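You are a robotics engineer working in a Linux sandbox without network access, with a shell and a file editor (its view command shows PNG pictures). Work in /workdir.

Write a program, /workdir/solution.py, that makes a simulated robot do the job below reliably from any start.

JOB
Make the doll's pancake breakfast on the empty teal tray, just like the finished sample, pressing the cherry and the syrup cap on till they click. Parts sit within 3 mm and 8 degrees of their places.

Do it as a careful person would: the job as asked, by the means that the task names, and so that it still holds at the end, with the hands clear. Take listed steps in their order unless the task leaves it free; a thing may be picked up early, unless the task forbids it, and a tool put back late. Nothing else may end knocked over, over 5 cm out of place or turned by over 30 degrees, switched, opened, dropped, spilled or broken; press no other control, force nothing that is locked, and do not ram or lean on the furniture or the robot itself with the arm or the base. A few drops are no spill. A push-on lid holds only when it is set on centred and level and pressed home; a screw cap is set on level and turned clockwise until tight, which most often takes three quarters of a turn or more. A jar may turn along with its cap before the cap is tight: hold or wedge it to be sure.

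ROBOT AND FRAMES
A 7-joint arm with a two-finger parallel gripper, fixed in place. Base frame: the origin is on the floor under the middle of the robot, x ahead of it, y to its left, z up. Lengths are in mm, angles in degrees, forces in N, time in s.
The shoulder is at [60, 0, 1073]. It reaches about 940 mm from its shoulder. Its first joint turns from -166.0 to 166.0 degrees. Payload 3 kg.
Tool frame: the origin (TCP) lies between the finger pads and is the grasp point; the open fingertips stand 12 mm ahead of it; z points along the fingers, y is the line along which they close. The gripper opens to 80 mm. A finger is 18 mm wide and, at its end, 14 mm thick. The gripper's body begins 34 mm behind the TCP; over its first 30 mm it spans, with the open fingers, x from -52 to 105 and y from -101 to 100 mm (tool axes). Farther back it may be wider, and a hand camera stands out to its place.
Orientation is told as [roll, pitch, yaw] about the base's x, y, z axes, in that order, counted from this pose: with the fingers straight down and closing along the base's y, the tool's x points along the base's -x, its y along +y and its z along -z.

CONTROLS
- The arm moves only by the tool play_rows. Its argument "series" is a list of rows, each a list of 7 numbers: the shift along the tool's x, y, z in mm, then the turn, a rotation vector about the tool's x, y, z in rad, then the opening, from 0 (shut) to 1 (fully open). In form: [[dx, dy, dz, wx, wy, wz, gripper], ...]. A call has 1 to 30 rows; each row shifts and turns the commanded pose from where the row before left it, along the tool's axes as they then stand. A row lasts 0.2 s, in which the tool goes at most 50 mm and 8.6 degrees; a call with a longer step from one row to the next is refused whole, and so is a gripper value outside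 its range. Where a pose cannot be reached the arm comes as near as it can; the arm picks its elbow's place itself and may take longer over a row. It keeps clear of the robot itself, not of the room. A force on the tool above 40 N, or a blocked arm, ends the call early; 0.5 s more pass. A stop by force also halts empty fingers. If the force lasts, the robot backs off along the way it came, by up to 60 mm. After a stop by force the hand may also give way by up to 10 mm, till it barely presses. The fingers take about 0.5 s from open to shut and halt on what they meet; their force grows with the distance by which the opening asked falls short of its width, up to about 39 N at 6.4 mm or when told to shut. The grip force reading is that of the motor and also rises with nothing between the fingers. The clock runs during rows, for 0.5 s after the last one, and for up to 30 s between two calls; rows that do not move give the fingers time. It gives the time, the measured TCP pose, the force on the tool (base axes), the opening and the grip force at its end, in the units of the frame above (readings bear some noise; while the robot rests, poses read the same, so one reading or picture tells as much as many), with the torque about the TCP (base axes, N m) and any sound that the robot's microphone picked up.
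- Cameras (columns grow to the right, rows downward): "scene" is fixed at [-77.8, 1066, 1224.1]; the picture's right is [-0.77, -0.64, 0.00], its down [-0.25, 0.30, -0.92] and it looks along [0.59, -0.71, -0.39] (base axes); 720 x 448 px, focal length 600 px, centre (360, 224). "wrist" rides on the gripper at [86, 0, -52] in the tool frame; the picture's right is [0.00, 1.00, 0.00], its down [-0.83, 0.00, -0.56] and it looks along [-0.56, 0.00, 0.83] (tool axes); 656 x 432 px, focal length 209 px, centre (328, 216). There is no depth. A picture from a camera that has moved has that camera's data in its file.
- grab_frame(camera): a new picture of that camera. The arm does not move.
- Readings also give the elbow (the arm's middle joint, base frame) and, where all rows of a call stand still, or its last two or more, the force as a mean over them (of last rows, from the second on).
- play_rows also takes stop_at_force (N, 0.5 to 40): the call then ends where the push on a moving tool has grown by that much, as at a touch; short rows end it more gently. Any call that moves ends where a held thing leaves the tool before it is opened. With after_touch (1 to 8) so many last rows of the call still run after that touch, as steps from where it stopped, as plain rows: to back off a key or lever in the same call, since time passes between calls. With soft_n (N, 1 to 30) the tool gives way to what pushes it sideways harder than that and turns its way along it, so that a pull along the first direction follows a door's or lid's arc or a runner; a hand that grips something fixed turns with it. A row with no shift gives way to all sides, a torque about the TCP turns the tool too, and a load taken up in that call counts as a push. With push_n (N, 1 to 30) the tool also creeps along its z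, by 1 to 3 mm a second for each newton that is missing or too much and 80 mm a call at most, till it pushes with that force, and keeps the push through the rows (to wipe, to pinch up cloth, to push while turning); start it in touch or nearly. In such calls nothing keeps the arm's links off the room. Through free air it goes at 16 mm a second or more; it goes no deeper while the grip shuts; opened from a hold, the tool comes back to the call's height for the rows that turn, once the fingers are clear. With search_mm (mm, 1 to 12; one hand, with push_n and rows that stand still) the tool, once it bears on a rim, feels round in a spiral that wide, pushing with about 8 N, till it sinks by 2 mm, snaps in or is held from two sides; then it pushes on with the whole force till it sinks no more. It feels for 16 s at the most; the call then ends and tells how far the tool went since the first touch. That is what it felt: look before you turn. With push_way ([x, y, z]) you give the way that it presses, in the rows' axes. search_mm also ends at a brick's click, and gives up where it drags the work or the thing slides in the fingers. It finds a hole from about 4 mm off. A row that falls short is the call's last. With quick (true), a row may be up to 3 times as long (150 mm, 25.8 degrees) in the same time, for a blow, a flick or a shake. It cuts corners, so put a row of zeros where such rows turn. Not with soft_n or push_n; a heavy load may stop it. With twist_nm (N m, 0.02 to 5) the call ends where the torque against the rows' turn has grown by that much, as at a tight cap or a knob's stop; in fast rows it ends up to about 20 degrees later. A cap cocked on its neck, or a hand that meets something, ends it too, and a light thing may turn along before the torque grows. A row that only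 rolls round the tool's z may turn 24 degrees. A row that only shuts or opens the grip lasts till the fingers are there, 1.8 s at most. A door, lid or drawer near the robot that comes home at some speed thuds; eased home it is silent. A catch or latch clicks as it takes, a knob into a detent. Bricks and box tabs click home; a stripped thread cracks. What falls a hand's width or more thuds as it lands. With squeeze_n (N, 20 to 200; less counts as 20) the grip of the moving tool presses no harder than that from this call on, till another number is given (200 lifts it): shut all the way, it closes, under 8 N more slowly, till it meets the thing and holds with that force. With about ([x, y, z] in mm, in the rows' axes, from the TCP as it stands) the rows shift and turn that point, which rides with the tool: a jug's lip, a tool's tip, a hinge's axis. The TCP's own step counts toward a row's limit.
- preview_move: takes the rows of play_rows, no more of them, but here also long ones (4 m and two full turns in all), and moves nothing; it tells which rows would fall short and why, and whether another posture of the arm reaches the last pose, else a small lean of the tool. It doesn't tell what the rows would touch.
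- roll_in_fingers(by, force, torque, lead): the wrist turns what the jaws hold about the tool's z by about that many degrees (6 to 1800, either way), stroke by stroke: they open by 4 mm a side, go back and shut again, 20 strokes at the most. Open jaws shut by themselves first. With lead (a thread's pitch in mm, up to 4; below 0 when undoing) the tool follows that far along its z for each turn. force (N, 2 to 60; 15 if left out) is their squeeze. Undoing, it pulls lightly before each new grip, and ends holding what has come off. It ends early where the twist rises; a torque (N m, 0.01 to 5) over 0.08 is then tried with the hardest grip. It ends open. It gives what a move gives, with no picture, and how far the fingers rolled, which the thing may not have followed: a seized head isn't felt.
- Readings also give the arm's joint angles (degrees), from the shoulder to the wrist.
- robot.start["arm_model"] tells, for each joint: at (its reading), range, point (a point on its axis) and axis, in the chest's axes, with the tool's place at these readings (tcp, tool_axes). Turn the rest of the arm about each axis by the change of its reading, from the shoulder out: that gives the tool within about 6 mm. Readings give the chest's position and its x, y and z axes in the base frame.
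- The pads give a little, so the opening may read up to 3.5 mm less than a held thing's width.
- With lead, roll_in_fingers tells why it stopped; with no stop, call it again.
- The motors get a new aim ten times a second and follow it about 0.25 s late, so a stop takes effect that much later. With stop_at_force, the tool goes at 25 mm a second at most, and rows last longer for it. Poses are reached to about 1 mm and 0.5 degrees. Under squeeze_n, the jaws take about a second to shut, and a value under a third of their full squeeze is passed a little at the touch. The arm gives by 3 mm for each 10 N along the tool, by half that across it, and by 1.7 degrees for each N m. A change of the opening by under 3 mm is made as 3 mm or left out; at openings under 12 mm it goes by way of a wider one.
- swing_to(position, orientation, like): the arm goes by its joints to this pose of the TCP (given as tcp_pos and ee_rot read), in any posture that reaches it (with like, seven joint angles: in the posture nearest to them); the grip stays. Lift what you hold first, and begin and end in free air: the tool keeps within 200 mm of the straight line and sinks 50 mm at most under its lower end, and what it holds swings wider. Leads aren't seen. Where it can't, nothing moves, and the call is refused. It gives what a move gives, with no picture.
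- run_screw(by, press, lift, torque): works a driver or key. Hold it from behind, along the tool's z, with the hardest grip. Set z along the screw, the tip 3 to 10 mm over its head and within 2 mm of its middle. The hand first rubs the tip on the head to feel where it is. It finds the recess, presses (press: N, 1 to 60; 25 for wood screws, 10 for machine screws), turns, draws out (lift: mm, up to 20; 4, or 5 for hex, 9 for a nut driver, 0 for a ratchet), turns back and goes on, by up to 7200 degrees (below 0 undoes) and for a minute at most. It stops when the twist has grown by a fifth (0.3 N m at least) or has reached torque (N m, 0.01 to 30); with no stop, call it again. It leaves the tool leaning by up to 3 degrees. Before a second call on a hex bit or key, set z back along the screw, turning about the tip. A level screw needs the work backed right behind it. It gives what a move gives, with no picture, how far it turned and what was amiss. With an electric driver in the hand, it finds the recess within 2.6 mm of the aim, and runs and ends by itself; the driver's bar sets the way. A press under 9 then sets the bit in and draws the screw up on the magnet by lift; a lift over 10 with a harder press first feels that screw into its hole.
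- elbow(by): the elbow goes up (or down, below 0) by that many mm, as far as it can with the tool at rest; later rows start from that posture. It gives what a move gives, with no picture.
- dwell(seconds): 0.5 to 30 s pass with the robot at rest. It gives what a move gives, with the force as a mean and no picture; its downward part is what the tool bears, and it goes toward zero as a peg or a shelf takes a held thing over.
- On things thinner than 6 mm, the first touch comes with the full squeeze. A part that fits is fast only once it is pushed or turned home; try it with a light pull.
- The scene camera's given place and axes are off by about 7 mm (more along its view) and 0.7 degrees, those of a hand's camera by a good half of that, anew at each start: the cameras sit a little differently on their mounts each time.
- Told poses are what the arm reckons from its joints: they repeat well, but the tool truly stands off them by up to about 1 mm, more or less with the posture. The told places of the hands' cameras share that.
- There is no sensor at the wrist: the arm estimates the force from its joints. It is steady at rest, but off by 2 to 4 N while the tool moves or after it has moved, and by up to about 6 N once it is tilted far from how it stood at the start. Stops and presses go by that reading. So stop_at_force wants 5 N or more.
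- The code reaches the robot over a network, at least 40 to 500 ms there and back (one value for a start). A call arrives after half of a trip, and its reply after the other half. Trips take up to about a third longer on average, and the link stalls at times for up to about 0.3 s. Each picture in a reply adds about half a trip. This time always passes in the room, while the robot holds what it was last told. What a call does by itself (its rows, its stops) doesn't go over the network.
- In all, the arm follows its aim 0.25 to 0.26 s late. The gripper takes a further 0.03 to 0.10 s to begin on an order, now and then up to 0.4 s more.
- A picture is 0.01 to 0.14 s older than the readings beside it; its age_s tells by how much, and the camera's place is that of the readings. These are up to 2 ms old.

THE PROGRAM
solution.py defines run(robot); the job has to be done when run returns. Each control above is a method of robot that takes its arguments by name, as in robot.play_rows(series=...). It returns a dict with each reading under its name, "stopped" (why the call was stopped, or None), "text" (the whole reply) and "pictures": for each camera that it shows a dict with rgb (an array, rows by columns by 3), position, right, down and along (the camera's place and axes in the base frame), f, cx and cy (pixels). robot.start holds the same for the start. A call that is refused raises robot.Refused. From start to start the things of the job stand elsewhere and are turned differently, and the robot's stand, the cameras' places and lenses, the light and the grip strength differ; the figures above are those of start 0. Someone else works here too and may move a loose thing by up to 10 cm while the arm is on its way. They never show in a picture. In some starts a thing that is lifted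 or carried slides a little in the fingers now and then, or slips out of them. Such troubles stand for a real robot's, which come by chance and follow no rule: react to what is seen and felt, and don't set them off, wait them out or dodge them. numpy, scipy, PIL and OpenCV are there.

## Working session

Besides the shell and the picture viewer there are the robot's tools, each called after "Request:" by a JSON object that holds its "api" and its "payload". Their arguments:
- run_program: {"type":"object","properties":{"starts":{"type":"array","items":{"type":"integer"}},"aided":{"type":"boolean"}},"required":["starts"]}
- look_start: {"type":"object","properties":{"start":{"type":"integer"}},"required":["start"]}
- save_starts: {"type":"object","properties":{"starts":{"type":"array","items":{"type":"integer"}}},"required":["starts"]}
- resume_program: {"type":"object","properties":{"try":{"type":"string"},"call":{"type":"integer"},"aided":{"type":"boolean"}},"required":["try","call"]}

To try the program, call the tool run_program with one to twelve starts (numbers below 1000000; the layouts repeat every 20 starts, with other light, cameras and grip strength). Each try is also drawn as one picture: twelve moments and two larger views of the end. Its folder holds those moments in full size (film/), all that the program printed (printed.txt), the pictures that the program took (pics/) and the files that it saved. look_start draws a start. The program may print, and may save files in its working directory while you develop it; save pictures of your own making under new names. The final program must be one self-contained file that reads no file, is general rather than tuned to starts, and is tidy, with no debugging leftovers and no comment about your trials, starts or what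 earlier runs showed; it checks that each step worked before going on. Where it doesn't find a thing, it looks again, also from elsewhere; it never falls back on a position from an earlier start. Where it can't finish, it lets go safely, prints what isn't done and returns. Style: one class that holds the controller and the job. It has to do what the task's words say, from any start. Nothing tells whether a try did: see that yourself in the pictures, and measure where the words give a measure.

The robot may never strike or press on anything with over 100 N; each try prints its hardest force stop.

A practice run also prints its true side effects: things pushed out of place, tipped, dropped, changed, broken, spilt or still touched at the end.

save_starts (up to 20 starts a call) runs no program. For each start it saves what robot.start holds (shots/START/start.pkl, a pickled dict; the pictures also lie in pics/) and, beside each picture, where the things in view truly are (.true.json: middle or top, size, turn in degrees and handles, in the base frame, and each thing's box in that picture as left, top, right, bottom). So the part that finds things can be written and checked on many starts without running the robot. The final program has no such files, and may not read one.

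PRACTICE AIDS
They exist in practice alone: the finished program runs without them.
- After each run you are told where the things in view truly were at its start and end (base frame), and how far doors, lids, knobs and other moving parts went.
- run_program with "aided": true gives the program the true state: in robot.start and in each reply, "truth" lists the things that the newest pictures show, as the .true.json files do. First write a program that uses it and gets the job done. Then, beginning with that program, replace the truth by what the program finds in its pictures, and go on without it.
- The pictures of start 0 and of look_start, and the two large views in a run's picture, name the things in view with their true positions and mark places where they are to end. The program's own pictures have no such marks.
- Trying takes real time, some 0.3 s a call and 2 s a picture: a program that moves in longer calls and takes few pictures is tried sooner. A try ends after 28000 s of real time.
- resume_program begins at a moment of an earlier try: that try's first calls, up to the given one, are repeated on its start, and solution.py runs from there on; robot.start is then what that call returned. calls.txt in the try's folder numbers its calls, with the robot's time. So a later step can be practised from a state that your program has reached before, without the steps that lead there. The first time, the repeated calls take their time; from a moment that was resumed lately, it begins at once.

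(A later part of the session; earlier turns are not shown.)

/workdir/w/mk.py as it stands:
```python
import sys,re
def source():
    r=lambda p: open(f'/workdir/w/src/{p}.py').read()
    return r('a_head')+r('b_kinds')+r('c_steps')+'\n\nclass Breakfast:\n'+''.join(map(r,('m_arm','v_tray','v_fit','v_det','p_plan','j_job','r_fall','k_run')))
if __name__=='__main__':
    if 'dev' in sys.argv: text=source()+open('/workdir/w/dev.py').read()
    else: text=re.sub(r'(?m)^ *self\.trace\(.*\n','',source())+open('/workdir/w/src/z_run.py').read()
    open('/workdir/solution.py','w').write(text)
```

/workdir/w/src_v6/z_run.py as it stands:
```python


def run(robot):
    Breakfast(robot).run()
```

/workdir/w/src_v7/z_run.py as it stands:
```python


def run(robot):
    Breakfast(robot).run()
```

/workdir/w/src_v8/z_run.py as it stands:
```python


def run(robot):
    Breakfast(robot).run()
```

```bash
cd /workdir/w; python mk.py; python -m py_compile ../solution.py; wc -l ../solution.py; awk 'length>120' ../solution.py | wc -l; sed -n 1,420p ../solution.py
```

```text
1310 ../solution.py
0
"""Makes the doll's pancake breakfast on the empty teal tray.

Lengths are in mm and angles in degrees. A tray pose is (x, y, table height, yaw); in
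the tray's own axes u runs along it, away from the plate, and v to the left of u.
"""
from collections import namedtuple
from types import SimpleNamespace

import cv2
import numpy as np
from scipy.ndimage import gaussian_filter1d
from scipy.optimize import least_squares
from scipy.spatial.transform import Rotation

UP = np.array([0.0, 0.0, 1.0])
CAMERA = np.array([86.0, 0.0, -52.0])  # the wrist camera's place in tool axes


def turn(yaw=0.0, pitch=0.0, roll=0.0):
    return Rotation.from_euler("xyz", [roll, pitch, yaw], degrees=True).as_matrix()


def tool_axes(yaw, pitch=0.0, roll=0.0):
    return turn(yaw, pitch, roll) @ np.diag([-1.0, 1.0, -1.0])


def tool_angles(axes):
    """The yaw, pitch and roll of these tool axes."""
    return Rotation.from_matrix(axes @ tool_axes(0)).as_euler("xyz", degrees=True)[::-1]


def wrapped(angle):
    return (angle + 180) % 360 - 180


def on_tray(tray, points):
    return np.asarray(points, float) @ turn(tray[3]).T + tray[:3]


def in_tray(tray, points):
    return (np.asarray(points, float) - tray[:3]) @ turn(tray[3])


def circle(u, v, radius, z, count):
    """Points of a level circle and their outward normals."""
    angle = np.linspace(0, 2 * np.pi, count, endpoint=False)
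    normals = np.c_[np.cos(angle), np.sin(angle), np.zeros(count)]
    return np.array([u, v, z]) + radius * normals, normals


def rectangle(u0, u1, v0, v1, z, spacing):
    """Points of a level rectangle and their outward normals."""
    us, vs = np.arange(u0 + spacing, u1 - 2, spacing), np.arange(v0 + spacing, v1 - 2, spacing)
    rows = [(u, v, z, 0, way, 0) for u in us for v, way in ((v0, -1), (v1, 1))]
    rows += [(u, v, z, way, 0, 0) for v in vs for u, way in ((u0, -1), (u1, 1))]
    return np.array(rows, float)[:, :3], np.array(rows, float)[:, 3:]


def softened(errors, scale):
    """Residuals whose squares grow only slowly beyond scale, so outliers weigh little."""
    return np.sign(errors) * np.sqrt(np.log1p((errors / scale) ** 2))


# The tray's marks as they show in red minus green: lines (order 2) and edges (order 1).
Mark = namedtuple("Mark", "points normals order sign blur")
TRAY_SIZE = np.array([220.0, 130.0])
RIM_TOP, TRAY_FLOOR, SPINDLE_TOP = 15.0, 9.0, 79.0
SPINDLE, BARE_SPOT = (-55.0, 0.0), (85.0, -3.0)
TRAY_MARKS = (
    Mark(*circle(*SPINDLE, 40.0, 13.1, 72), 2, -1, 1.0),
    Mark(*circle(16.0, 40.0, 13.45, 13.1, 24), 2, -1, 1.5),
    Mark(*circle(83.6, 39.85, 13.15, 13.1, 24), 2, -1, 1.5),
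    Mark(*circle(50.0, 2.0, 13.45, 13.1, 24), 2, -1, 1.5),
    Mark(*rectangle(-2.4, 98.4, -56.3, -29.7, 10.9, 4.0), 1, -1, 0.75),
    Mark(*rectangle(-110.2, 110.2, -65.3, 65.3, RIM_TOP, 7.0), 1, 1, 0.75),
)

# A kind of part. profile: the (height, radius) pairs of the outline that shows in channel,
# a mix of red, green and blue. tint: the ranges of log(green / red) and log(green / blue).
# tip: how far above its foot the fingertips grip it. body: the coloured piece of a part
# whose outline is that of its label.
Kind = namedtuple("Kind", "name radius height profile channel tint tip soft body", defaults=(None,))
YELLOW, WHITE = ((-0.4, 0.2), (0.35, 1.6)), ((-0.3, 0.25), (-0.15, 0.25))
LARGE = Kind("large pancake", 26, 8, ((8, 23.2),), (-1, 1.4, 0), YELLOW, 1.5, True)
MEDIUM = Kind("medium pancake", 22, 8, ((8, 19.2),), (-1, 1.4, 0), YELLOW, 1.5, True)
SMALL = Kind("small pancake", 18, 8, ((8, 15.2),), (-1, 1.4, 0), YELLOW, 1.5, True)
CREAM = Kind("cream", 13.5, 10, ((7, 13.3),), (-0.15, 0.5, 0), WHITE, 1.5, True)
CHERRY = Kind("cherry", 9, 16, ((0, 4.5), (3, 7.3), (7, 8.4), (11, 7.7), (14, 5.4), (16, 1)),
              (0.5, -1, 0), ((-2.6, -1.15), (-0.7, -0.08)), 1.5, False)
STRAWBERRY = Kind("strawberry", 9, 20.5,
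                  ((2.4, 6.2), (4.5, 8.3), (7, 8.7), (11, 7.8), (15, 6.2), (18.5, 4), (20.5, 1)),
                  (0.5, -1, 0), ((-2.6, -1.1), (-0.05, 0.55)), 1.5, False)
CUP = Kind("egg cup", 12, 20, ((0.5, 10.8), (20, 12.3)), (0, -1, 1), ((0.05, 0.6), (-0.8, -0.2)), 8, False)
EGG = Kind("egg", 8, 22, ((0, 3), (3.5, 6.8), (6, 7.5), (9, 7.9), (13, 7.6), (17.5, 6.1), (20.3, 4), (22, 0.5)),
           (-0.15, 0.5, 0), WHITE, 8, False)
TUMBLER = Kind("tumbler", 12, 33, ((29.3, 12.5), (34, 12.6)), (-0.3, 1, 0), ((-0.9, -0.15), (0.4, 2.4)), 12, False)
GLASS = Kind("syrup bottle", 11, 43, ((24, 11), (28, 10.8), (31, 9.7), (34, 7.5)),
             (0, 1.3, -1.3), ((-1.6, -0.4), (0.3, 1.6)), 9, False)
BOTTLE = GLASS._replace(profile=((9.3, 11.1), (24, 11.1)), channel=(0, 0.2, 0.3), body=GLASS)
CAP = Kind("syrup cap", 7, 13, ((0, 6.6), (11.7, 6.9), (12.7, 5.9)),
           (0, 0.5, -0.5), ((-0.45, 0.15), (0.7, 3.2)), 3, False)
KINDS = (LARGE, MEDIUM, SMALL, CREAM, CHERRY, STRAWBERRY, CUP, EGG, TUMBLER, BOTTLE, CAP)

# The kinds that can topple. lean: how far over one then lies. waist: how far from its foot
# it is then gripped. shape: its whole outline, with the colour that shows at its waist.
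Fallen = namedtuple("Fallen", "lean waist shape")
FALLEN = {
    EGG: Fallen(95, 9, EGG),
    CUP: Fallen(86, 10, CUP),
    CAP: Fallen(90, 7, CAP),
    TUMBLER: Fallen(88, 16, TUMBLER._replace(profile=((0, 11.1), (34, 12.6)))),
    STRAWBERRY: Fallen(109, 8, STRAWBERRY._replace(profile=(
        (0, 7.2), (2.5, 8.7), (6, 9.4), (8, 9.3), (12, 8), (15.5, 6.7), (18.5, 4.3), (20.6, 1.8)))),
    BOTTLE: Fallen(90, 17, BOTTLE._replace(body=None, tint=((-0.45, 0.05), (0.1, 0.6)), profile=(
        (0, 11.2), (10, 11.6), (24.5, 11.4), (29, 9.9), (41.5, 3.5)))),
}
# The whole outlines of the flat kinds, which stay flat on the table but may perch on other things.
FLAT = {kind: kind._replace(channel=(0, 0.7, -0.7), profile=(
    (0, kind.radius - 2), (2, kind.radius - 0.3), (6, kind.radius - 0.3), (8, kind.radius - 2)))
    for kind in (LARGE, MEDIUM, SMALL)}
FLAT[CREAM] = CREAM._replace(channel=(0.5, 0, 0), profile=((0, 12), (3, 13.5), (7, 13.3), (10, 7)))

# A part's seat (u, v, height of its foot), the height at which it first meets that seat,
# and whether it has to click. Parts on the same spot go on in this order.
Step = namedtuple("Step", "kind seat entry click", defaults=(False,))
STEPS = (
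    Step(BOTTLE, (16, 40, TRAY_FLOOR), 13.5),
    Step(TUMBLER, (83.8, 40, TRAY_FLOOR), 13.5),
    *(Step(STRAWBERRY, (u, -43, 11), 19) for u in (12, 48, 84)),
    Step(CUP, (50, 2, TRAY_FLOOR), 13.5),
    Step(EGG, (50, 2, 20), 29),
    *(Step(kind, (*SPINDLE, 13 + 8 * k), SPINDLE_TOP)
      for k, kind in enumerate((LARGE, LARGE, MEDIUM, MEDIUM, SMALL, SMALL, CREAM))),
    Step(CHERRY, (*SPINDLE, 71), SPINDLE_TOP, True),
    Step(CAP, (16, 40, 44), 52, True),
)
LABEL_BEARING = -90.0        # where the print on the sample's bottle faces, in tray axes

TRAVEL = 120.0               # height of the TCP over the table at which the hand clears everything
TWISTS = range(-95, 186, 5)  # the yaws that the wrist allows, counted from the arm's heading
PITCHES = (-34.0, 53.0)      # between these pitches the fingertips still reach the table
REACH = (215.0, 690.0)       # the distances from the shoulder that the wrist reaches with ease
TOUCH = 6.0                  # N, ends a careful approach
SQUEEZE = 22.0               # N, holds a part; foam springs back from it

# Spots (u, v) from which to look over the table, round after round.
SEARCHES = (
    [(u, -135) for u in (-270, -100, 80, 250, 410)] + [(u, 25) for u in (410, 250, 80, -100, -270)],
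    [(u, -190) for u in (-380, -190, 0, 170, 340, 500)] + [(u, 110) for u in (500, 340, 170, 0, -190, -380)],
)
# Spots (u, v) by way of which parts go round the tray to the spindle.
SKIRT = ((150, -105), (-55, -105))
# Shifts along the tool's x and y that are tried when a part does not go onto its seat.
NUDGES = 1.4 * np.array([(0, 0), (1, 0), (-1, 0), (0, 1), (0, -1), (2, 0), (-2, 0)])


class Trouble(Exception):
    """A step that did not work out."""


class Breakfast:
    """The arm's controller, its eyes and the job."""

    def __init__(self, robot):
        self.robot = robot
        self.shoulder = np.add(robot.start["arm_model"]["point"][1], robot.start["chest position"])
        self.clicked = False
        self.read(robot.start)
        self.aim, self.aim_axes, self.opening = self.tcp, self.tool, 80.0
        self.bearing = tool_angles(self.tool)[:2]  # the yaw and pitch that moves keep to
        self.mount = np.zeros(6)            # the wrist camera's shift (mm) and turn (0.01 rad)
        self.gain = np.ones(3, np.float32)  # its white balance
        self.tray, self.samples, self.clutter = None, [], np.zeros((0, 3))
        self.loose, self.placed, self.cleared = [], [], []
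        self.mishaps = {kind: [] for kind in KINDS}  # where things went wrong with each kind
        self.held, self.tried, self.misses = None, [], 0

    # ------------------------------------------------------------------ the arm

    def read(self, reply):
        self.tcp, self.tool = np.array(reply["tcp_pos"], float), tool_axes(*reply["ee_rot"][::-1])
        self.width, self.joints = reply["gripper_width"], reply["joint angles"]
        heard = " ".join(line for line in reply["text"].splitlines() if line.startswith("heard"))
        self.clicked |= "snap" in heard or "click" in heard

    def heading(self, position):
        return np.degrees(np.arctan2(*(position - self.shoulder)[1::-1]))

    def twist(self, position, yaw):
        return (yaw - self.heading(position) + 135) % 360 - 135

    def stretch(self, position, axes):
        """The distance from the shoulder to the wrist when the tool has this pose."""
        flange = position - 210 * axes[:, 2] - self.shoulder
        outward = flange - (flange @ axes[:, 2]) * axes[:, 2]
        return np.linalg.norm(flange - 88 * outward / np.linalg.norm(outward))

    def strain(self, position, axes):
        """How far a pose lies beyond what the arm reaches with ease; the wrist bends outward only so far."""
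        stretch, lean = self.stretch(position, axes), axes[:, 2] @ turn(self.heading(position))[:, 0]
        distance = np.linalg.norm((position - self.shoulder)[:2])
        return max(0, stretch - REACH[1], REACH[0] - stretch, 290 + 300 * lean - distance)

    def within_reach(self, position, axes, limits=REACH):
        """The nearest place at the same height and heading that the arm reaches with ease."""
        outward = turn(self.heading(position))[:, 0]
        for _ in range(10):
            stretch = self.stretch(position, axes)
            position = position + outward * (np.clip(stretch, *limits) - stretch)
        return position

    def path(self, position, yaw, pitch, step):
        """Poses along the straight way to a pose, with the wrist kept inside its range."""
        start_yaw, *tilts = tool_angles(self.aim_axes)
        start = np.r_[self.aim, self.twist(self.aim, start_yaw), tilts]
        change = np.r_[position, self.twist(position, yaw), pitch, 0] - start
        swing = np.abs(change[3:]).sum() + 1.6 * abs(self.heading(position) - self.heading(self.aim))
        count = int(max(np.linalg.norm(change[:3]) / step, swing / 7)) + 1
        stops = start + np.arange(1, count + 1)[:, None] / count * change
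        poses = [(stop[:3], tool_axes(stop[3] + self.heading(stop[:3]), *stop[4:])) for stop in stops]
        limits = sorted([*REACH, self.stretch(self.aim, self.aim_axes), self.stretch(*poses[-1])])[::3]
        return [(self.within_reach(place, axes, limits), axes) for place, axes in poses]

    def play(self, poses, **options):
        """Plays rows through these poses; returns why they were stopped, or None."""
        rows, (place, axes) = [], (self.aim, self.aim_axes)
        for next_place, next_axes in poses:
            spin = Rotation.from_matrix(axes.T @ next_axes).as_rotvec()
            rows.append([*((next_place - place) @ axes).tolist(), *spin.tolist(), self.opening / 80])
            place, axes = next_place, next_axes
        reply = self.robot.play_rows(series=rows, squeeze_n=SQUEEZE, **options)
        self.read(reply)
        short = "out of reach" in reply["text"]
        stopped = reply["stopped"] or ("out of reach" if short and np.linalg.norm(self.tcp - place) > 5 else None)
        # The joints stick a little, so the reading only nudges the reckoned aim.
        trust = 1.0 if stopped or short else 0.25
        self.aim = place + trust * (self.tcp - place)
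        self.aim_axes = axes @ Rotation.from_rotvec(
            trust * Rotation.from_matrix(axes.T @ self.tool).as_rotvec()).as_matrix()
        return stopped

    def move(self, position, attitude=None, step=33.0, touch=None):
        """Moves in a straight line; with touch (N), returns whether a touch ended the move."""
        self.bearing = self.bearing if attitude is None else attitude
        options = {} if touch is None else {"stop_at_force": touch}
        for _ in range(12):
            poses = self.path(position, *self.bearing, step)
            stopped = self.play((poses + poses[-1:])[:30], **options)
            if self.held and not self.holding():
                kind, self.held = self.held.kind, None
                raise Trouble(f"the {kind.name} slipped out")
            if stopped and "force" in stopped and touch:
                return True
            if stopped and "left the tool" not in stopped:
                raise Trouble(f"the arm was held up ({stopped})")
            if not touch and np.linalg.norm(self.tcp - self.aim) > 4:
                raise Trouble("the arm met something")
            if not stopped and len(poses) <= 30:
                return False
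        raise Trouble("the arm did not arrive")

    def rise(self, height=TRAVEL, step=30.0):
        if self.aim[2] < self.tray[2] + height - 1:
            self.move(np.r_[self.aim[:2], self.tray[2] + height], step=step)

    def straighten(self):
        """The elbow wanders off sideways as the arm works; this brings it back up."""
        if abs(self.joints[2]) > 25:
            self.read(self.robot.elbow(by=200))
        if abs(self.joints[2]) > 55:
            self.rise(TRAVEL + 70)
            yaw, pitch = self.bearing
            self.read(self.robot.swing_to(
                position=self.aim.tolist(), orientation=[0, float(pitch), float(wrapped(yaw))],
                like=[float(self.heading(self.aim)), 15, 0, 120, 0, 70, float(-self.twist(self.aim, yaw))]))

    def set_fingers(self, opening):
        self.opening = float(np.clip(opening, 0, 80))
        if self.play([(self.aim, self.aim_axes)] * 3):
            self.play([(self.aim, self.aim_axes)] * 3)

    def holding(self):
        return self.width > 0.8 * self.held.kind.radius

    def look(self):
        view = self.make_view(self.robot.grab_frame(camera="wrist")["pictures"]["wrist"], self.width)
        view.rgb *= self.gain
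        return view

    def look_from(self, place, attitudes):
        """Takes a picture with the camera at or near a place, in the first attitude that reaches."""
        choices = []
        for attitude in attitudes:
            axes = tool_axes(*attitude)
            wanted = place - axes @ CAMERA
            position = self.within_reach(wanted, axes)
            choices.append((np.linalg.norm(position - wanted) // 20, len(choices), position, attitude))
        self.move(*min(choices)[2:])
        return self.look()

    def look_down(self, spot, height):
        heading = self.heading(spot)
        return self.look_from(spot + height * UP, [(heading, 20), (heading + 180, 20)])

    # ------------------------------------------------------------------ pictures

    def make_view(self, picture, opening=None):
        """A picture with its camera; opening is that of the fingers, for the wrist camera."""
        left, _, right = np.linalg.svd(np.array([picture[k] for k in ("right", "down", "along")]).T)
        view = SimpleNamespace(
            rgb=picture["rgb"].astype(np.float32), f=picture["f"],
            centre=np.array([picture["cx"], picture["cy"]]) - 0.5,
            told=(np.array(picture["position"], float), left @ right),
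            mounted=opening is not None, free=np.ones(picture["rgb"].shape[:2], np.uint8))
        view.free[:2] = view.free[-2:] = view.free[:, :2] = view.free[:, -2:] = 0
        if view.mounted:
            for box in self.hand_boxes(opening)[:5]:
                corners = np.array(np.meshgrid(*box)).reshape(3, -1).T @ self.tool.T + self.tcp
                hull = cv2.convexHull(np.int32(self.project(view, corners)))
                cv2.fillConvexPoly(view.free, hull, 0)
        return view

    def camera(self, view, mount=None):
        """Place and axes of a view's camera, corrected for how it sits on its mount."""
        place, axes = view.told
        if not view.mounted:
            return place, axes
        mount = self.mount if mount is None else mount
        return place + axes @ mount[:3], axes @ Rotation.from_rotvec(mount[3:] / 100).as_matrix()

    def project(self, view, points, mount=None):
        place, axes = self.camera(view, mount)
        local = (points - place) @ axes
        return view.centre + view.f * local[..., :2] / np.maximum(local[..., 2:], 10.0)

    def unproject(self, view, pixels, z):
        """Where the rays through these pixels meet the level z."""
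        place, axes = self.camera(view)
        pixels = np.reshape(pixels, (-1, 2))
        rays = np.c_[(pixels - view.centre) / view.f, np.ones(len(pixels))] @ axes.T
        return place + rays * (z - place[2]) / np.minimum(rays[:, 2:], -0.05)

    @staticmethod
    def sample(image, pixels, how=cv2.INTER_CUBIC):
        return cv2.remap(image, np.float32(pixels), None, how, borderMode=cv2.BORDER_REPLICATE)

    def visible(self, view, pixels):
        return self.sample(view.free, pixels[None], cv2.INTER_NEAREST)[0] > 0

    def edges(self, view, channel, pixels, normals, reach, order=1, sign=-1, blur=1.0):
        """Seeks the strongest edge or line along each normal: its offset and strength."""
        steps = np.arange(-reach - 4, reach + 4.01, 0.25)
        grid = pixels[:, None] + steps[:, None] * normals[:, None]
        along = (normals[:, ::-1] * [1, -1])[:, None]
        profile = sum(self.sample(view.rgb, grid + k * along) for k in (-1, 0, 1)) / 3
        slopes = gaussian_filter1d(profile, 4 * blur, axis=1, order=order) * (4 * blur) ** order
        answer = np.linalg.norm(slopes, axis=2) if channel is None else sign * slopes @ channel
        peak = answer[:, 16:-16].argmax(axis=1) + 16
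        before, top, after = (answer[np.arange(len(peak)), peak + k] for k in (-1, 0, 1))
        is_peak = (top > before) & (top >= after)
        shift = 0.5 * (before - after) / np.minimum(before - 2 * top + after, -1e-6)
        return steps[peak] + 0.25 * shift * is_peak, top * is_peak

    # ------------------------------------------------------------------ the trays

    def tray_guesses(self, view, table=None):
        """The teal trays in a view, the emptiest first: how full each is and its rough pose."""
        red, green, blue = cv2.GaussianBlur(view.rgb, (0, 0), 1.0).transpose(2, 0, 1)
        teal = (green > 1.1 * red + 6) & (blue > red + 4) & (blue < 1.25 * green)
        warm = (red > 1.7 * blue + 10) & (red > 1.05 * green)
        outlines, _ = cv2.findContours(
            cv2.morphologyEx(np.uint8(teal), cv2.MORPH_CLOSE, np.ones((5, 5))),
            cv2.RETR_EXTERNAL, cv2.CHAIN_APPROX_SIMPLE)
        place, guesses = self.camera(view)[0], []
        for hull in map(cv2.convexHull, outlines):
            if cv2.contourArea(hull) < 1000:
                continue
            flat = self.unproject(view, hull, place[2] - 100)
            centre, size, yaw = cv2.minAreaRect(np.float32(flat[:, :2]))
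            scale = np.sqrt(TRAY_SIZE.prod() / np.prod(size))
            centre = place + scale * (np.r_[centre, place[2] - 100] - place)
            tray = np.r_[centre - RIM_TOP * UP, yaw + 90 * (size[0] < size[1])]
            if not (1.25 < max(size) / min(size) < 2.3 and 80 < 100 * scale < 700):
                continue
            if table is not None and abs(tray[2] - table) > 0.12 * (place[2] - table):
                continue
            inside = cv2.fillConvexPoly(np.zeros_like(view.free), hull, 1) > 0
            spots = [self.project(view, on_tray(tray, circle(u, 0, 20, 13, 24)[0])) for u in (-55, 55)]
            near, far = (self.sample(np.float32(teal), spot[None]).mean() for spot in spots)
            tray[3] += 180 * (near > far)
            guesses.append((warm[inside].mean(), tray))
        return sorted(guesses, key=lambda guess: guess[0])

    def tray_edges(self, view, tray, mount, reach):
        """The tray's marks found in a view: their points, pixels and normals."""
        place, found = self.camera(view)[0], []
        for mark in TRAY_MARKS:
            points, outward = on_tray(tray, mark.points), mark.normals @ turn(tray[3]).T
            pixels = self.project(view, points, mount)
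            along = self.project(view, points + 0.1 * np.cross(UP, outward), mount) - pixels
            normals = along[:, ::-1] * [-1, 1] / (np.linalg.norm(along, axis=1)[:, None] + 1e-9)
            offsets, strengths = self.edges(view, (1, -1, 0), pixels, normals, reach, *mark[2:])
            good = (strengths > 1.5) & self.visible(view, pixels)
            if mark.order == 1:
                good &= ((place - points) * outward).sum(axis=1) < 0
            found.append(np.c_[mark.points, pixels + offsets[:, None] * normals, normals][good])
        return np.split(np.vstack(found), [3, 5], axis=1)

    def tray_errors(self, view, tray, mount, found):
        points, pixels, normals = found
        return ((self.project(view, on_tray(tray, points), mount) - pixels) * normals).sum(axis=1)

    def fit_tray(self, view, tray, reaches=(5, 3, 2), z_spread=1.0):
        """Fits the tray's pose to one view; also tells how many of its marks then match."""
        guess, spread = np.array(tray), np.array([20, 20, z_spread, 5])
        for reach in reaches:
            found = self.tray_edges(view, tray, self.mount, reach)
            tray = tray + least_squares(lambda change: np.r_[
                softened(self.tray_errors(view, tray + change, self.mount, found), reach / 5),
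                (tray + change - guess) / spread], np.zeros(4), max_nfev=15).x
```

```bash
cd /workdir/w; sed -n 420,780p ../solution.py
```

```text
                (tray + change - guess) / spread], np.zeros(4), max_nfev=15).x
        found = self.tray_edges(view, tray, self.mount, 4)
        return tray, int((np.abs(self.tray_errors(view, tray, self.mount, found)) < 0.7).sum())

    def fit_tray_widely(self, view, tray, sideways, z_spread):
        """The best of the tray's fits from poses round a rough one."""
        return max((self.fit_tray(view, np.r_[on_tray(tray, (u, v, 0)), tray[3]], (12, 8, 5, 3, 2), z_spread)
                    for u in (0, -18, 18) for v in sideways), key=lambda fit: fit[1])

    def fit_mount(self, views, tray):
        """Fits the camera's seat on its mount and the tray's pose to several views."""
        spread = np.r_[[30, 30, 30, 10], [5] * 3, [1.5] * 3, np.tile([0.15] * 3 + [0.05] * 3, len(views))]
        # A first guess: each view alone puts the tray off by the camera's shift.
        offsets = [self.fit_tray_widely(view, tray, (0, -18, 18), 20)[0] - tray for view in views]
        values = least_squares(lambda trial: np.concatenate([trial / spread] + [
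            softened(trial[:4] - np.r_[view.told[1] @ trial[4:7], 0] - offset, 3)
            for view, offset in zip(views, offsets)]), np.r_[np.mean(offsets, axis=0), 0 * spread[4:]]).x

        def mounts(values):
            return values[4:10] + values[10:].reshape(-1, 6)

        for reach in (12, 9, 6, 4, 3, 2):
            found = [self.tray_edges(view, tray + values[:4], mount, reach)
                     for view, mount in zip(views, mounts(values))]
            values = least_squares(lambda trial: np.concatenate([trial / spread] + [
                softened(self.tray_errors(view, tray + trial[:4], mount, edges), reach / 6)
                for view, mount, edges in zip(views, mounts(trial), found)]), values, max_nfev=12).x
        return values[4:10], tray + values[:4]

    def seek_tray(self, view, table=None):
        """Fits each tray that a view shows: (how full it is, its pose, the marks that match)."""
        found = []
        for fullness, guess in self.tray_guesses(view, table):
            guess[2] = guess[2] if table is None else table
            found.append((fullness, *self.fit_tray_widely(view, guess, [0], 20 if table is None else 1)))
        return found

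    def tray_places(self):
        """Places worth a look for the tray: what the first pictures show, then all round."""
        pictures = self.robot.start["pictures"]
        guesses = (self.tray_guesses(self.make_view(pictures["scene"]))
                   + self.tray_guesses(self.make_view(pictures["wrist"], self.width)))
        return ([tray[:3] for _, tray in sorted(guesses, key=lambda guess: guess[0])]
                + [self.shoulder + 520 * turn(heading)[:, 0] for heading in (40, 0, -40, 80, -80)])

    def find_tray(self):
        """Finds the empty tray. Two views must agree on it, since one tells its height only by its size."""
        height, seen = self.tcp[2] + 75, []
        for place in self.tray_places():
            for aside in ((-140, 0), (-90, 130), (-90, -130)):
                spot = np.r_[(place + turn(self.heading(place))[:, :2] @ aside)[:2], height]
                view = self.look_from(spot, [(self.heading(spot), 5)])
                trays = [tray for fullness, tray, marks in self.seek_tray(view) if fullness < 0.05 and marks > 90]
                for tray in trays:
                    agreed = any(np.linalg.norm(on_tray(tray, (*SPINDLE, 0)) - on_tray(other, (*SPINDLE, 0))) < 20
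                                 for other in seen)
                    if agreed and self.calibrate(tray):
                        return
                seen += trays
        raise Trouble("the empty teal tray was not found")

    def follow_tray(self):
        """Finds the tray again after it has been moved."""
        self.rise(TRAVEL + 30)
        for aside in ((0, -70), (0, 30), (-90, -40), (90, -40)):
            fits = [(marks, tray) for _, tray, marks in
                    self.seek_tray(self.look_down(on_tray(self.tray, (*aside, 0)), 250), self.tray[2])
                    if marks > 60 and all(np.linalg.norm(tray[:2] - sample[:2]) > 100 for sample in self.samples)]
            if fits:
                tray = max(fits, key=lambda fit: fit[0])[1]
                self.tray = np.r_[tray[:2], self.tray[2], tray[3]]
                return
        raise Trouble("the tray is lost from sight")

    def calibrate(self, tray):
        """Measures on the tray how the wrist camera sits and how it sees white."""
        views = []
        for twist, pitch in ((0, 25), (-80, 0), (0, 0), (90, 0), (180, 0), (180, 25)):
            attitude = (self.heading(tray[:3]) + twist, pitch)
            self.move(self.within_reach(tray[:3] + (TRAVEL + 5) * UP, tool_axes(*attitude)), attitude)
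            views.append(self.look())
        self.mount, tray = self.fit_mount(views, tray)
        if np.median([self.fit_tray(view, tray)[1] for view in views]) < 150:
            self.mount = np.zeros(6)
            return False
        plate = on_tray(tray, circle(*SPINDLE, 30, 13, 40)[0])
        whites = [self.sample(view.rgb, self.project(view, plate)[None])[0] for view in views]
        self.tray, self.gain = tray, np.float32(200 / np.median(np.vstack(whites), axis=0))
        return True

    def feel_height(self):
        """Touches the tray's floor with the shut fingertips and corrects the height that the camera told."""
        spot = on_tray(self.tray, (*BARE_SPOT, TRAY_FLOOR + 12.45))
        yaw = min(self.tray[3], self.tray[3] + 180, key=lambda yaw: abs(self.twist(spot, yaw) - 45))
        self.opening = 0.0
        self.move(np.r_[spot[:2], self.tray[2] + TRAVEL], (yaw, 0))
        self.move(spot + 10 * UP)
        touched = self.move(spot - 4 * UP, step=0.7, touch=5)
        error = self.tcp[2] - spot[2]
        self.rise()
        if touched and abs(error) < 3:
            self.mount[:3] += error * np.array([0, 0.56, -0.83])
            self.tray[2] += error

    # ------------------------------------------------------------------ the parts

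    def outline(self, view, kind, foot, axes=np.eye(3), count=48):
        """A part's outline in a view: its points (from the foot), pixels and outward normals."""
        points = np.vstack([circle(0, 0, r, z, 40)[0] for z, r in kind.profile]) @ axes.T
        pixels = self.project(view, foot + points)
        hull = cv2.convexHull(np.float32(pixels), returnPoints=False)[:, 0]
        hull = np.r_[hull, hull[0]]
        run = np.r_[0, np.cumsum(np.linalg.norm(np.diff(pixels[hull], axis=0), axis=1))]
        stations = np.linspace(0, run[-1], count, endpoint=False)
        points = np.column_stack([np.interp(stations, run, column) for column in points[hull].T])
        if kind.body:  # only the near half of a label shows
            away = np.cross(axes[:, 2], np.cross(foot - self.camera(view)[0], axes[:, 2]))
            points -= 2 * np.maximum(0, points @ away)[:, None] * away / (away @ away)
        pixels = self.project(view, foot + points)
        along = np.roll(pixels, -1, axis=0) - np.roll(pixels, 1, axis=0)
        return points, pixels, along[:, ::-1] * [1, -1] / (np.linalg.norm(along, axis=1)[:, None] + 1e-9)

    def part_edges(self, view, kind, foot, axes, reach):
        """The outline's points found in a view, their pixels and normals, and how many could show."""
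        points, pixels, normals = self.outline(view, kind, foot, axes)
        offsets, strengths = self.edges(view, kind.channel, pixels, normals, reach)
        shown = self.visible(view, pixels)
        good = shown & (strengths > max(1.0, 0.15 * np.percentile(strengths, 80)))
        return points[good], (pixels + offsets[:, None] * normals)[good], normals[good], shown.sum()

    def fit_part(self, views, kind, foot, axes, spread, reaches):
        """Fits a part to its outlines: returns its foot, its axes and the share of the outlines that matches.

        spread tells how far its foot may shift and, with two more entries, how far it may tilt (0.01 rad).
        """
        guess, still = np.array(foot, float), np.zeros(len(spread))

        def tilt(change):
            return Rotation.from_rotvec(np.r_[change[3:], 0, 0, 0][:3] / 100).as_matrix()

        def errors(change):
            trial, turned = foot + change[:3], tilt(change).T
            return np.concatenate([((self.project(view, trial + points @ turned) - pixels) * normals).sum(axis=1)
                                   for view, (points, pixels, normals, _) in zip(views, found)])

        for reach in reaches:
            found = [self.part_edges(view, kind, foot, axes, reach) for view in views]
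            best = least_squares(lambda change: np.r_[
                softened(errors(change), reach / 4), np.r_[foot + change[:3] - guess, change[3:]] / spread],
                still, max_nfev=10).x
            foot, axes = foot + best[:3], tilt(best) @ axes
        found = [self.part_edges(view, kind, foot, axes, 3) for view in views]
        return foot, axes, (np.abs(errors(still)) < 0.9).sum() / max(30, sum(edges[3] for edges in found))

    def off_tint(self, view, kind, foot):
        """How far the colour within a part's outline is from that of its kind."""
        pixels = self.outline(view, kind.body or kind, foot, count=16)[1]
        middle = pixels.mean(axis=0)
        inner = middle + np.array([0.3, 0.5, 0.7])[:, None, None] * (pixels - middle)
        red, green, blue = self.sample(view.rgb, inner, cv2.INTER_LINEAR).mean(axis=(0, 1)) + 3
        tint, (low, high) = np.log([green / red, green / blue]), np.transpose(kind.tint)
        return np.maximum(0, np.maximum(low - tint, tint - high)).sum()

    def blobs(self, view, kind, level):
        """Places on a level at which a patch of about a kind's size stands out in its channel."""
        place, cell = self.camera(view)[0], 2.0
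        span = np.arange(-1, 1, cell / (1.3 * (place[2] - level))) * 1.3 * (place[2] - level)
        z, radius = np.mean(kind.profile, axis=0)[0], np.max(kind.profile, axis=0)[1]
        grid = np.dstack([*np.meshgrid(span + place[0], span + place[1]), np.full((len(span),) * 2, level + z)])
        pixels = self.project(view, grid)
        rgb = self.sample(view.rgb, pixels, cv2.INTER_LINEAR)
        image = rgb @ np.float32(kind.channel)
        inner, outer, light = (cv2.GaussianBlur(layer, (0, 0), share * radius / cell) for layer, share in
                               ((image, 0.55), (image, 0.9), (rgb.mean(axis=2), 1.0)))
        answer = (inner - outer) / (light + 10)
        peaks = (answer == cv2.dilate(answer, np.ones((5, 5)))) & (answer > 0.06)
        peaks &= self.sample(view.free, pixels, cv2.INTER_NEAREST) > 0
        return grid[peaks] - z * UP

    def settle(self, view, kind, foot):
        """Shifts a part over its level to where its outline best follows the picture's edges."""
        _, pixels, normals = self.outline(view, kind, foot, count=32)
        shifts = np.mgrid[-12:13, -12:13].reshape(2, -1).T
        inner, outer = (self.sample(view.rgb, shifts[:, None] + pixels + way * normals, cv2.INTER_LINEAR)
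                        for way in (-1.2, 1.2))
        drop = (inner - outer) @ kind.channel
        best = shifts[(np.sign(drop) * np.sqrt(np.abs(drop))).sum(axis=1).argmax()]
        middle = np.mean(kind.profile, axis=0)[0] * UP
        return self.unproject(view, self.project(view, foot + middle) + best, (foot + middle)[2])[0] - middle

    def shows(self, view, kind, foot):
        """Whether a view looks at a part's place steeply enough, and past the hand."""
        ray = foot - self.camera(view)[0]
        return ((0.27 if kind.body else 0) <= np.linalg.norm(ray[:2]) / -ray[2] < 1.35
                and self.visible(view, self.outline(view, kind, foot, count=16)[1]).mean() > 0.7)

    def rate(self, views, kind, foot):
        """Fits an upright part to the views that show its place; the score is near 1 if it is there."""
        views = [view for view in views if self.shows(view, kind, foot)]
        if not views:
            return foot, 0.0
        foot, _, share = self.fit_part(views, kind, foot, np.eye(3), (5, 5, 0.05), (3, 2))
        tints = sorted(self.off_tint(view, kind, foot) for view in views)
        return foot, share - 2 * np.mean(tints[:-1] or tints)  # glare may spoil one view

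    def detect(self, views, level, centre=None, kinds=KINDS):
        """The parts that the views show upright on a level."""
        found = []
        for kind in kinds:
            tried = []
            for view in views:
                for foot in self.blobs(view, kind.body or kind, level):
                    if centre is not None and np.linalg.norm(foot - centre) > 130:
                        continue
                    foot = self.settle(view, kind, foot)
                    if self.off_tint(view, kind, foot) > 0.2 or any(
                            np.linalg.norm(foot - other) < 2.5 for other in tried):
                        continue
                    foot, score = self.rate(views, kind, foot)
                    tried.append(foot)
                    if len(views) > 1 and sum(self.shows(other, kind, foot) for other in views) < 2:
                        score -= 0.25
                    found.append(SimpleNamespace(kind=kind, foot=foot, score=score, views=views))
        return found

    @staticmethod
    def distinct(parts):
        """Of parts that would overlap, keeps the surest."""
        kept = []
        for part in sorted(parts, key=lambda part: -part.score):
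            if part.score > 0.45 and all(np.linalg.norm(part.foot - other.foot)
                                         > 0.8 * (part.kind.radius + other.kind.radius) for other in kept):
                kept.append(part)
        return kept

    def label_error(self, views, foot):
        """The turn that would make the bottle's print face like the sample's, and how well it shows."""
        angles = np.arange(360)
        ring, normals = circle(0, 0, BOTTLE.radius, 0, len(angles))
        ink, weight = np.zeros((2, len(angles))), np.full(len(angles), 1e-6)
        for view in views:
            pixels = self.project(view, foot + ring + np.arange(11.5, 23)[:, None, None] * UP)
            green = self.sample(view.rgb, pixels)[..., 1] + 5
            dark = 1 - green / np.percentile(green, 75, axis=0)
            ray = self.camera(view)[0] - foot - ring - 17 * UP
            distance = np.linalg.norm(ray, axis=1)
            facing = np.maximum(0, (ray * normals).sum(axis=1) / distance - 0.25) * (150 / distance) ** 2
            facing *= self.visible(view, pixels[0]) & self.visible(view, pixels[-1])
            ink += facing * np.clip([dark[6:10].mean(axis=0), dark[2:5].mean(axis=0)], 0, 0.3)
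            weight += facing
        ink, weight = ink / weight, np.minimum(weight, 0.3)
        # The word "syrup": its line of letters, and below that the tails of the y and the p.
        offsets = wrapped(angles - angles[:, None])
        line = np.clip((52 - np.abs(offsets)) / 12, 0, 1)
        tails = sum(np.exp(-((offsets - at) / 8) ** 2) for at in (-24, 30))
        best = (((ink[0] - 0.25 * line) ** 2 + (ink[1] - 0.25 * tails) ** 2) @ weight).argmin()
        return wrapped(self.tray[3] + LABEL_BEARING - best), line[best] @ weight / line[best].sum() / 0.3

    # ------------------------------------------------------------------ room for the hand

    @staticmethod
    def hand_boxes(opening):
        """The hand as boxes (x, y and z ranges) in tool axes: pads, fingers, body, camera bar."""
        half = opening / 2
        return np.array([
            [(-9, 9), (half, half + 14.5), (-7, 12)], [(-9, 9), (-half - 14.5, -half), (-7, 12)],
            [(-11, 11), (half, half + 27), (-34, -7)], [(-11, 11), (-half - 27, -half), (-34, -7)],
            [(-26, 26), (-102, 102), (-75, -34)], [(-53, 108), (-22, 22), (-120, -50)]], float)

    @staticmethod
    def solid(kind, foot):
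        """Points over the surface of an upright part."""
        profile = (kind.body or kind).profile
        heights, radii = np.transpose(profile if len(profile) > 2 else [(0, kind.radius)])
        rings = [(np.interp(z, heights, radii), z) for z in np.arange(kind.height, 0, -6)]
        rings += [(r, kind.height) for r in np.arange(rings[0][0] - 9, 0, -9)]
        return foot + np.vstack([circle(0, 0, r, z, 8 + int(r))[0] for r, z in rings])

    def kit(self, tray, steps):
        """Points over a tray's rim and spindle and over the parts that stand on it."""
        rim = [rectangle(-110 + inset, 110 - inset, -65 + inset, 65 - inset, RIM_TOP, 5)[0] for inset in (0, 4)]
        spindle = [circle(*SPINDLE, 1.5, z, 4)[0] for z in np.arange(SPINDLE_TOP, RIM_TOP, -5)]
        return on_tray(tray, np.vstack(rim + spindle + [self.solid(step.kind, step.seat) for step in steps]))

    def obstacles(self, but=None):
        return np.vstack([self.clutter, self.kit(self.tray, self.placed),
                          *(self.kit(sample, STEPS) for sample in self.samples),
                          *(self.solid(part.kind, part.foot) for part in self.loose if part is not but)])

    @staticmethod
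    def clearance(points, position, axes, boxes):
        """The least gap between the points and the hand's boxes; below 0 where they overlap."""
        local = ((points - position) @ axes)[:, None]
        beyond = np.maximum(boxes[..., 0] - local, local - boxes[..., 1])
        gaps = np.linalg.norm(np.maximum(beyond, 0), axis=2) + np.minimum(beyond.max(axis=2), 0)
        return gaps.min(initial=50.0)

    @staticmethod
    def near(points, spot, distance=150):
        return points[np.linalg.norm((points - spot)[:, :2], axis=1) < distance]

    def plan_grasp(self, part, seat, spin, slope=np.zeros(3)):
        """The attitude with most room round a part; with spin, one that lets it be turned so far.

        slope is the level part of a leaning part's axis: the fingers then close across it.
        """
        points, plans = self.obstacles(part), []
        around_part, around_seat = self.near(points, part.foot), self.near(points, seat)
        boxes = self.hand_boxes(2 * part.kind.radius + 10)
        for pitch in (0, 10, 20, 30, 40, 50):
            lean = np.radians(pitch)
            offset = (part.kind.tip + 12 * np.cos(lean) + 9 * np.sin(lean)) * UP
            for twist in TWISTS:
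                attitude = (self.heading(part.foot) + twist, pitch)
                axes = tool_axes(*attitude)
                strain = max(self.strain(part.foot + lift, axes) for lift in (offset, TRAVEL * UP))
                if strain > 30:
                    continue
                room = self.clearance(around_part, part.foot + offset, axes, boxes)
                cost = (0.2 * pitch - min(room, 10) - 3 * min(room, 3) + 0.4 * strain
                        + 2 * max(0, strain - 20) + 0.005 * abs(twist - 45)
                        + 150 * (axes[:, 1] @ slope) ** 2
                        + 3 * sum(abs(wrapped(attitude[0] - yaw)) < 30 for yaw in self.tried))
                if spin is not None:
                    axes = tool_axes(attitude[0] + spin, pitch)
                    cost += 6 * (not TWISTS[0] <= self.twist(seat, attitude[0] + spin) <= TWISTS[-1]
                                 or self.clearance(around_seat, seat + offset, axes, boxes) < 4)
                plans.append(SimpleNamespace(cost=cost, room=room, offset=offset, attitude=attitude))
        if not plans:
            raise Trouble(f"the {part.kind.name} is out of reach")
        return min(plans, key=lambda plan: plan.cost)

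    def plan_release(self, seat, lifts=(0,), yaw=None):
        """The attitude with most room at a seat, near a yaw if given, and how far above it to let go."""
        points, plans = self.near(self.obstacles(), seat), []
        boxes = self.hand_boxes(2 * self.held.kind.radius + 7.5)
        inward = self.tray[:3] - seat
        for twist in np.array(TWISTS) + (0 if yaw is None else (self.twist(seat, yaw) + 2.5) % 5 - 2.5):
            attitude = (self.heading(seat) + twist, self.held.pitch)
            axes = tool_axes(*attitude)
            position = seat - axes @ self.held.foot
            for lift in lifts:
                room = self.clearance(points, position + lift * UP, axes, boxes)
                if room > 2:
                    break
            cost = (0.5 * lift - min(room, 6) - 3 * min(room, 2) - 0.02 * axes[:, 0] @ inward
                    + self.strain(position, axes)
                    + 0.003 * abs(twist - self.twist(self.aim, self.bearing[0])))
            if yaw is not None:
                miss = abs(wrapped(attitude[0] - yaw))
                cost += min(miss, 5) + 0.02 * miss + 20 * (room < 2)
            plans.append(SimpleNamespace(cost=cost, room=room, lift=lift, attitude=attitude))
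        return min(plans, key=lambda plan: plan.cost)

    # ------------------------------------------------------------------ the table

    def survey(self, spots):
        """Looks over the table: notes the sample, the loose parts and tall clutter."""
        self.rise()
        self.opening = 80.0
        views = [self.look_down(on_tray(self.tray, (u, v, 0)), 230) for u, v in spots]
```

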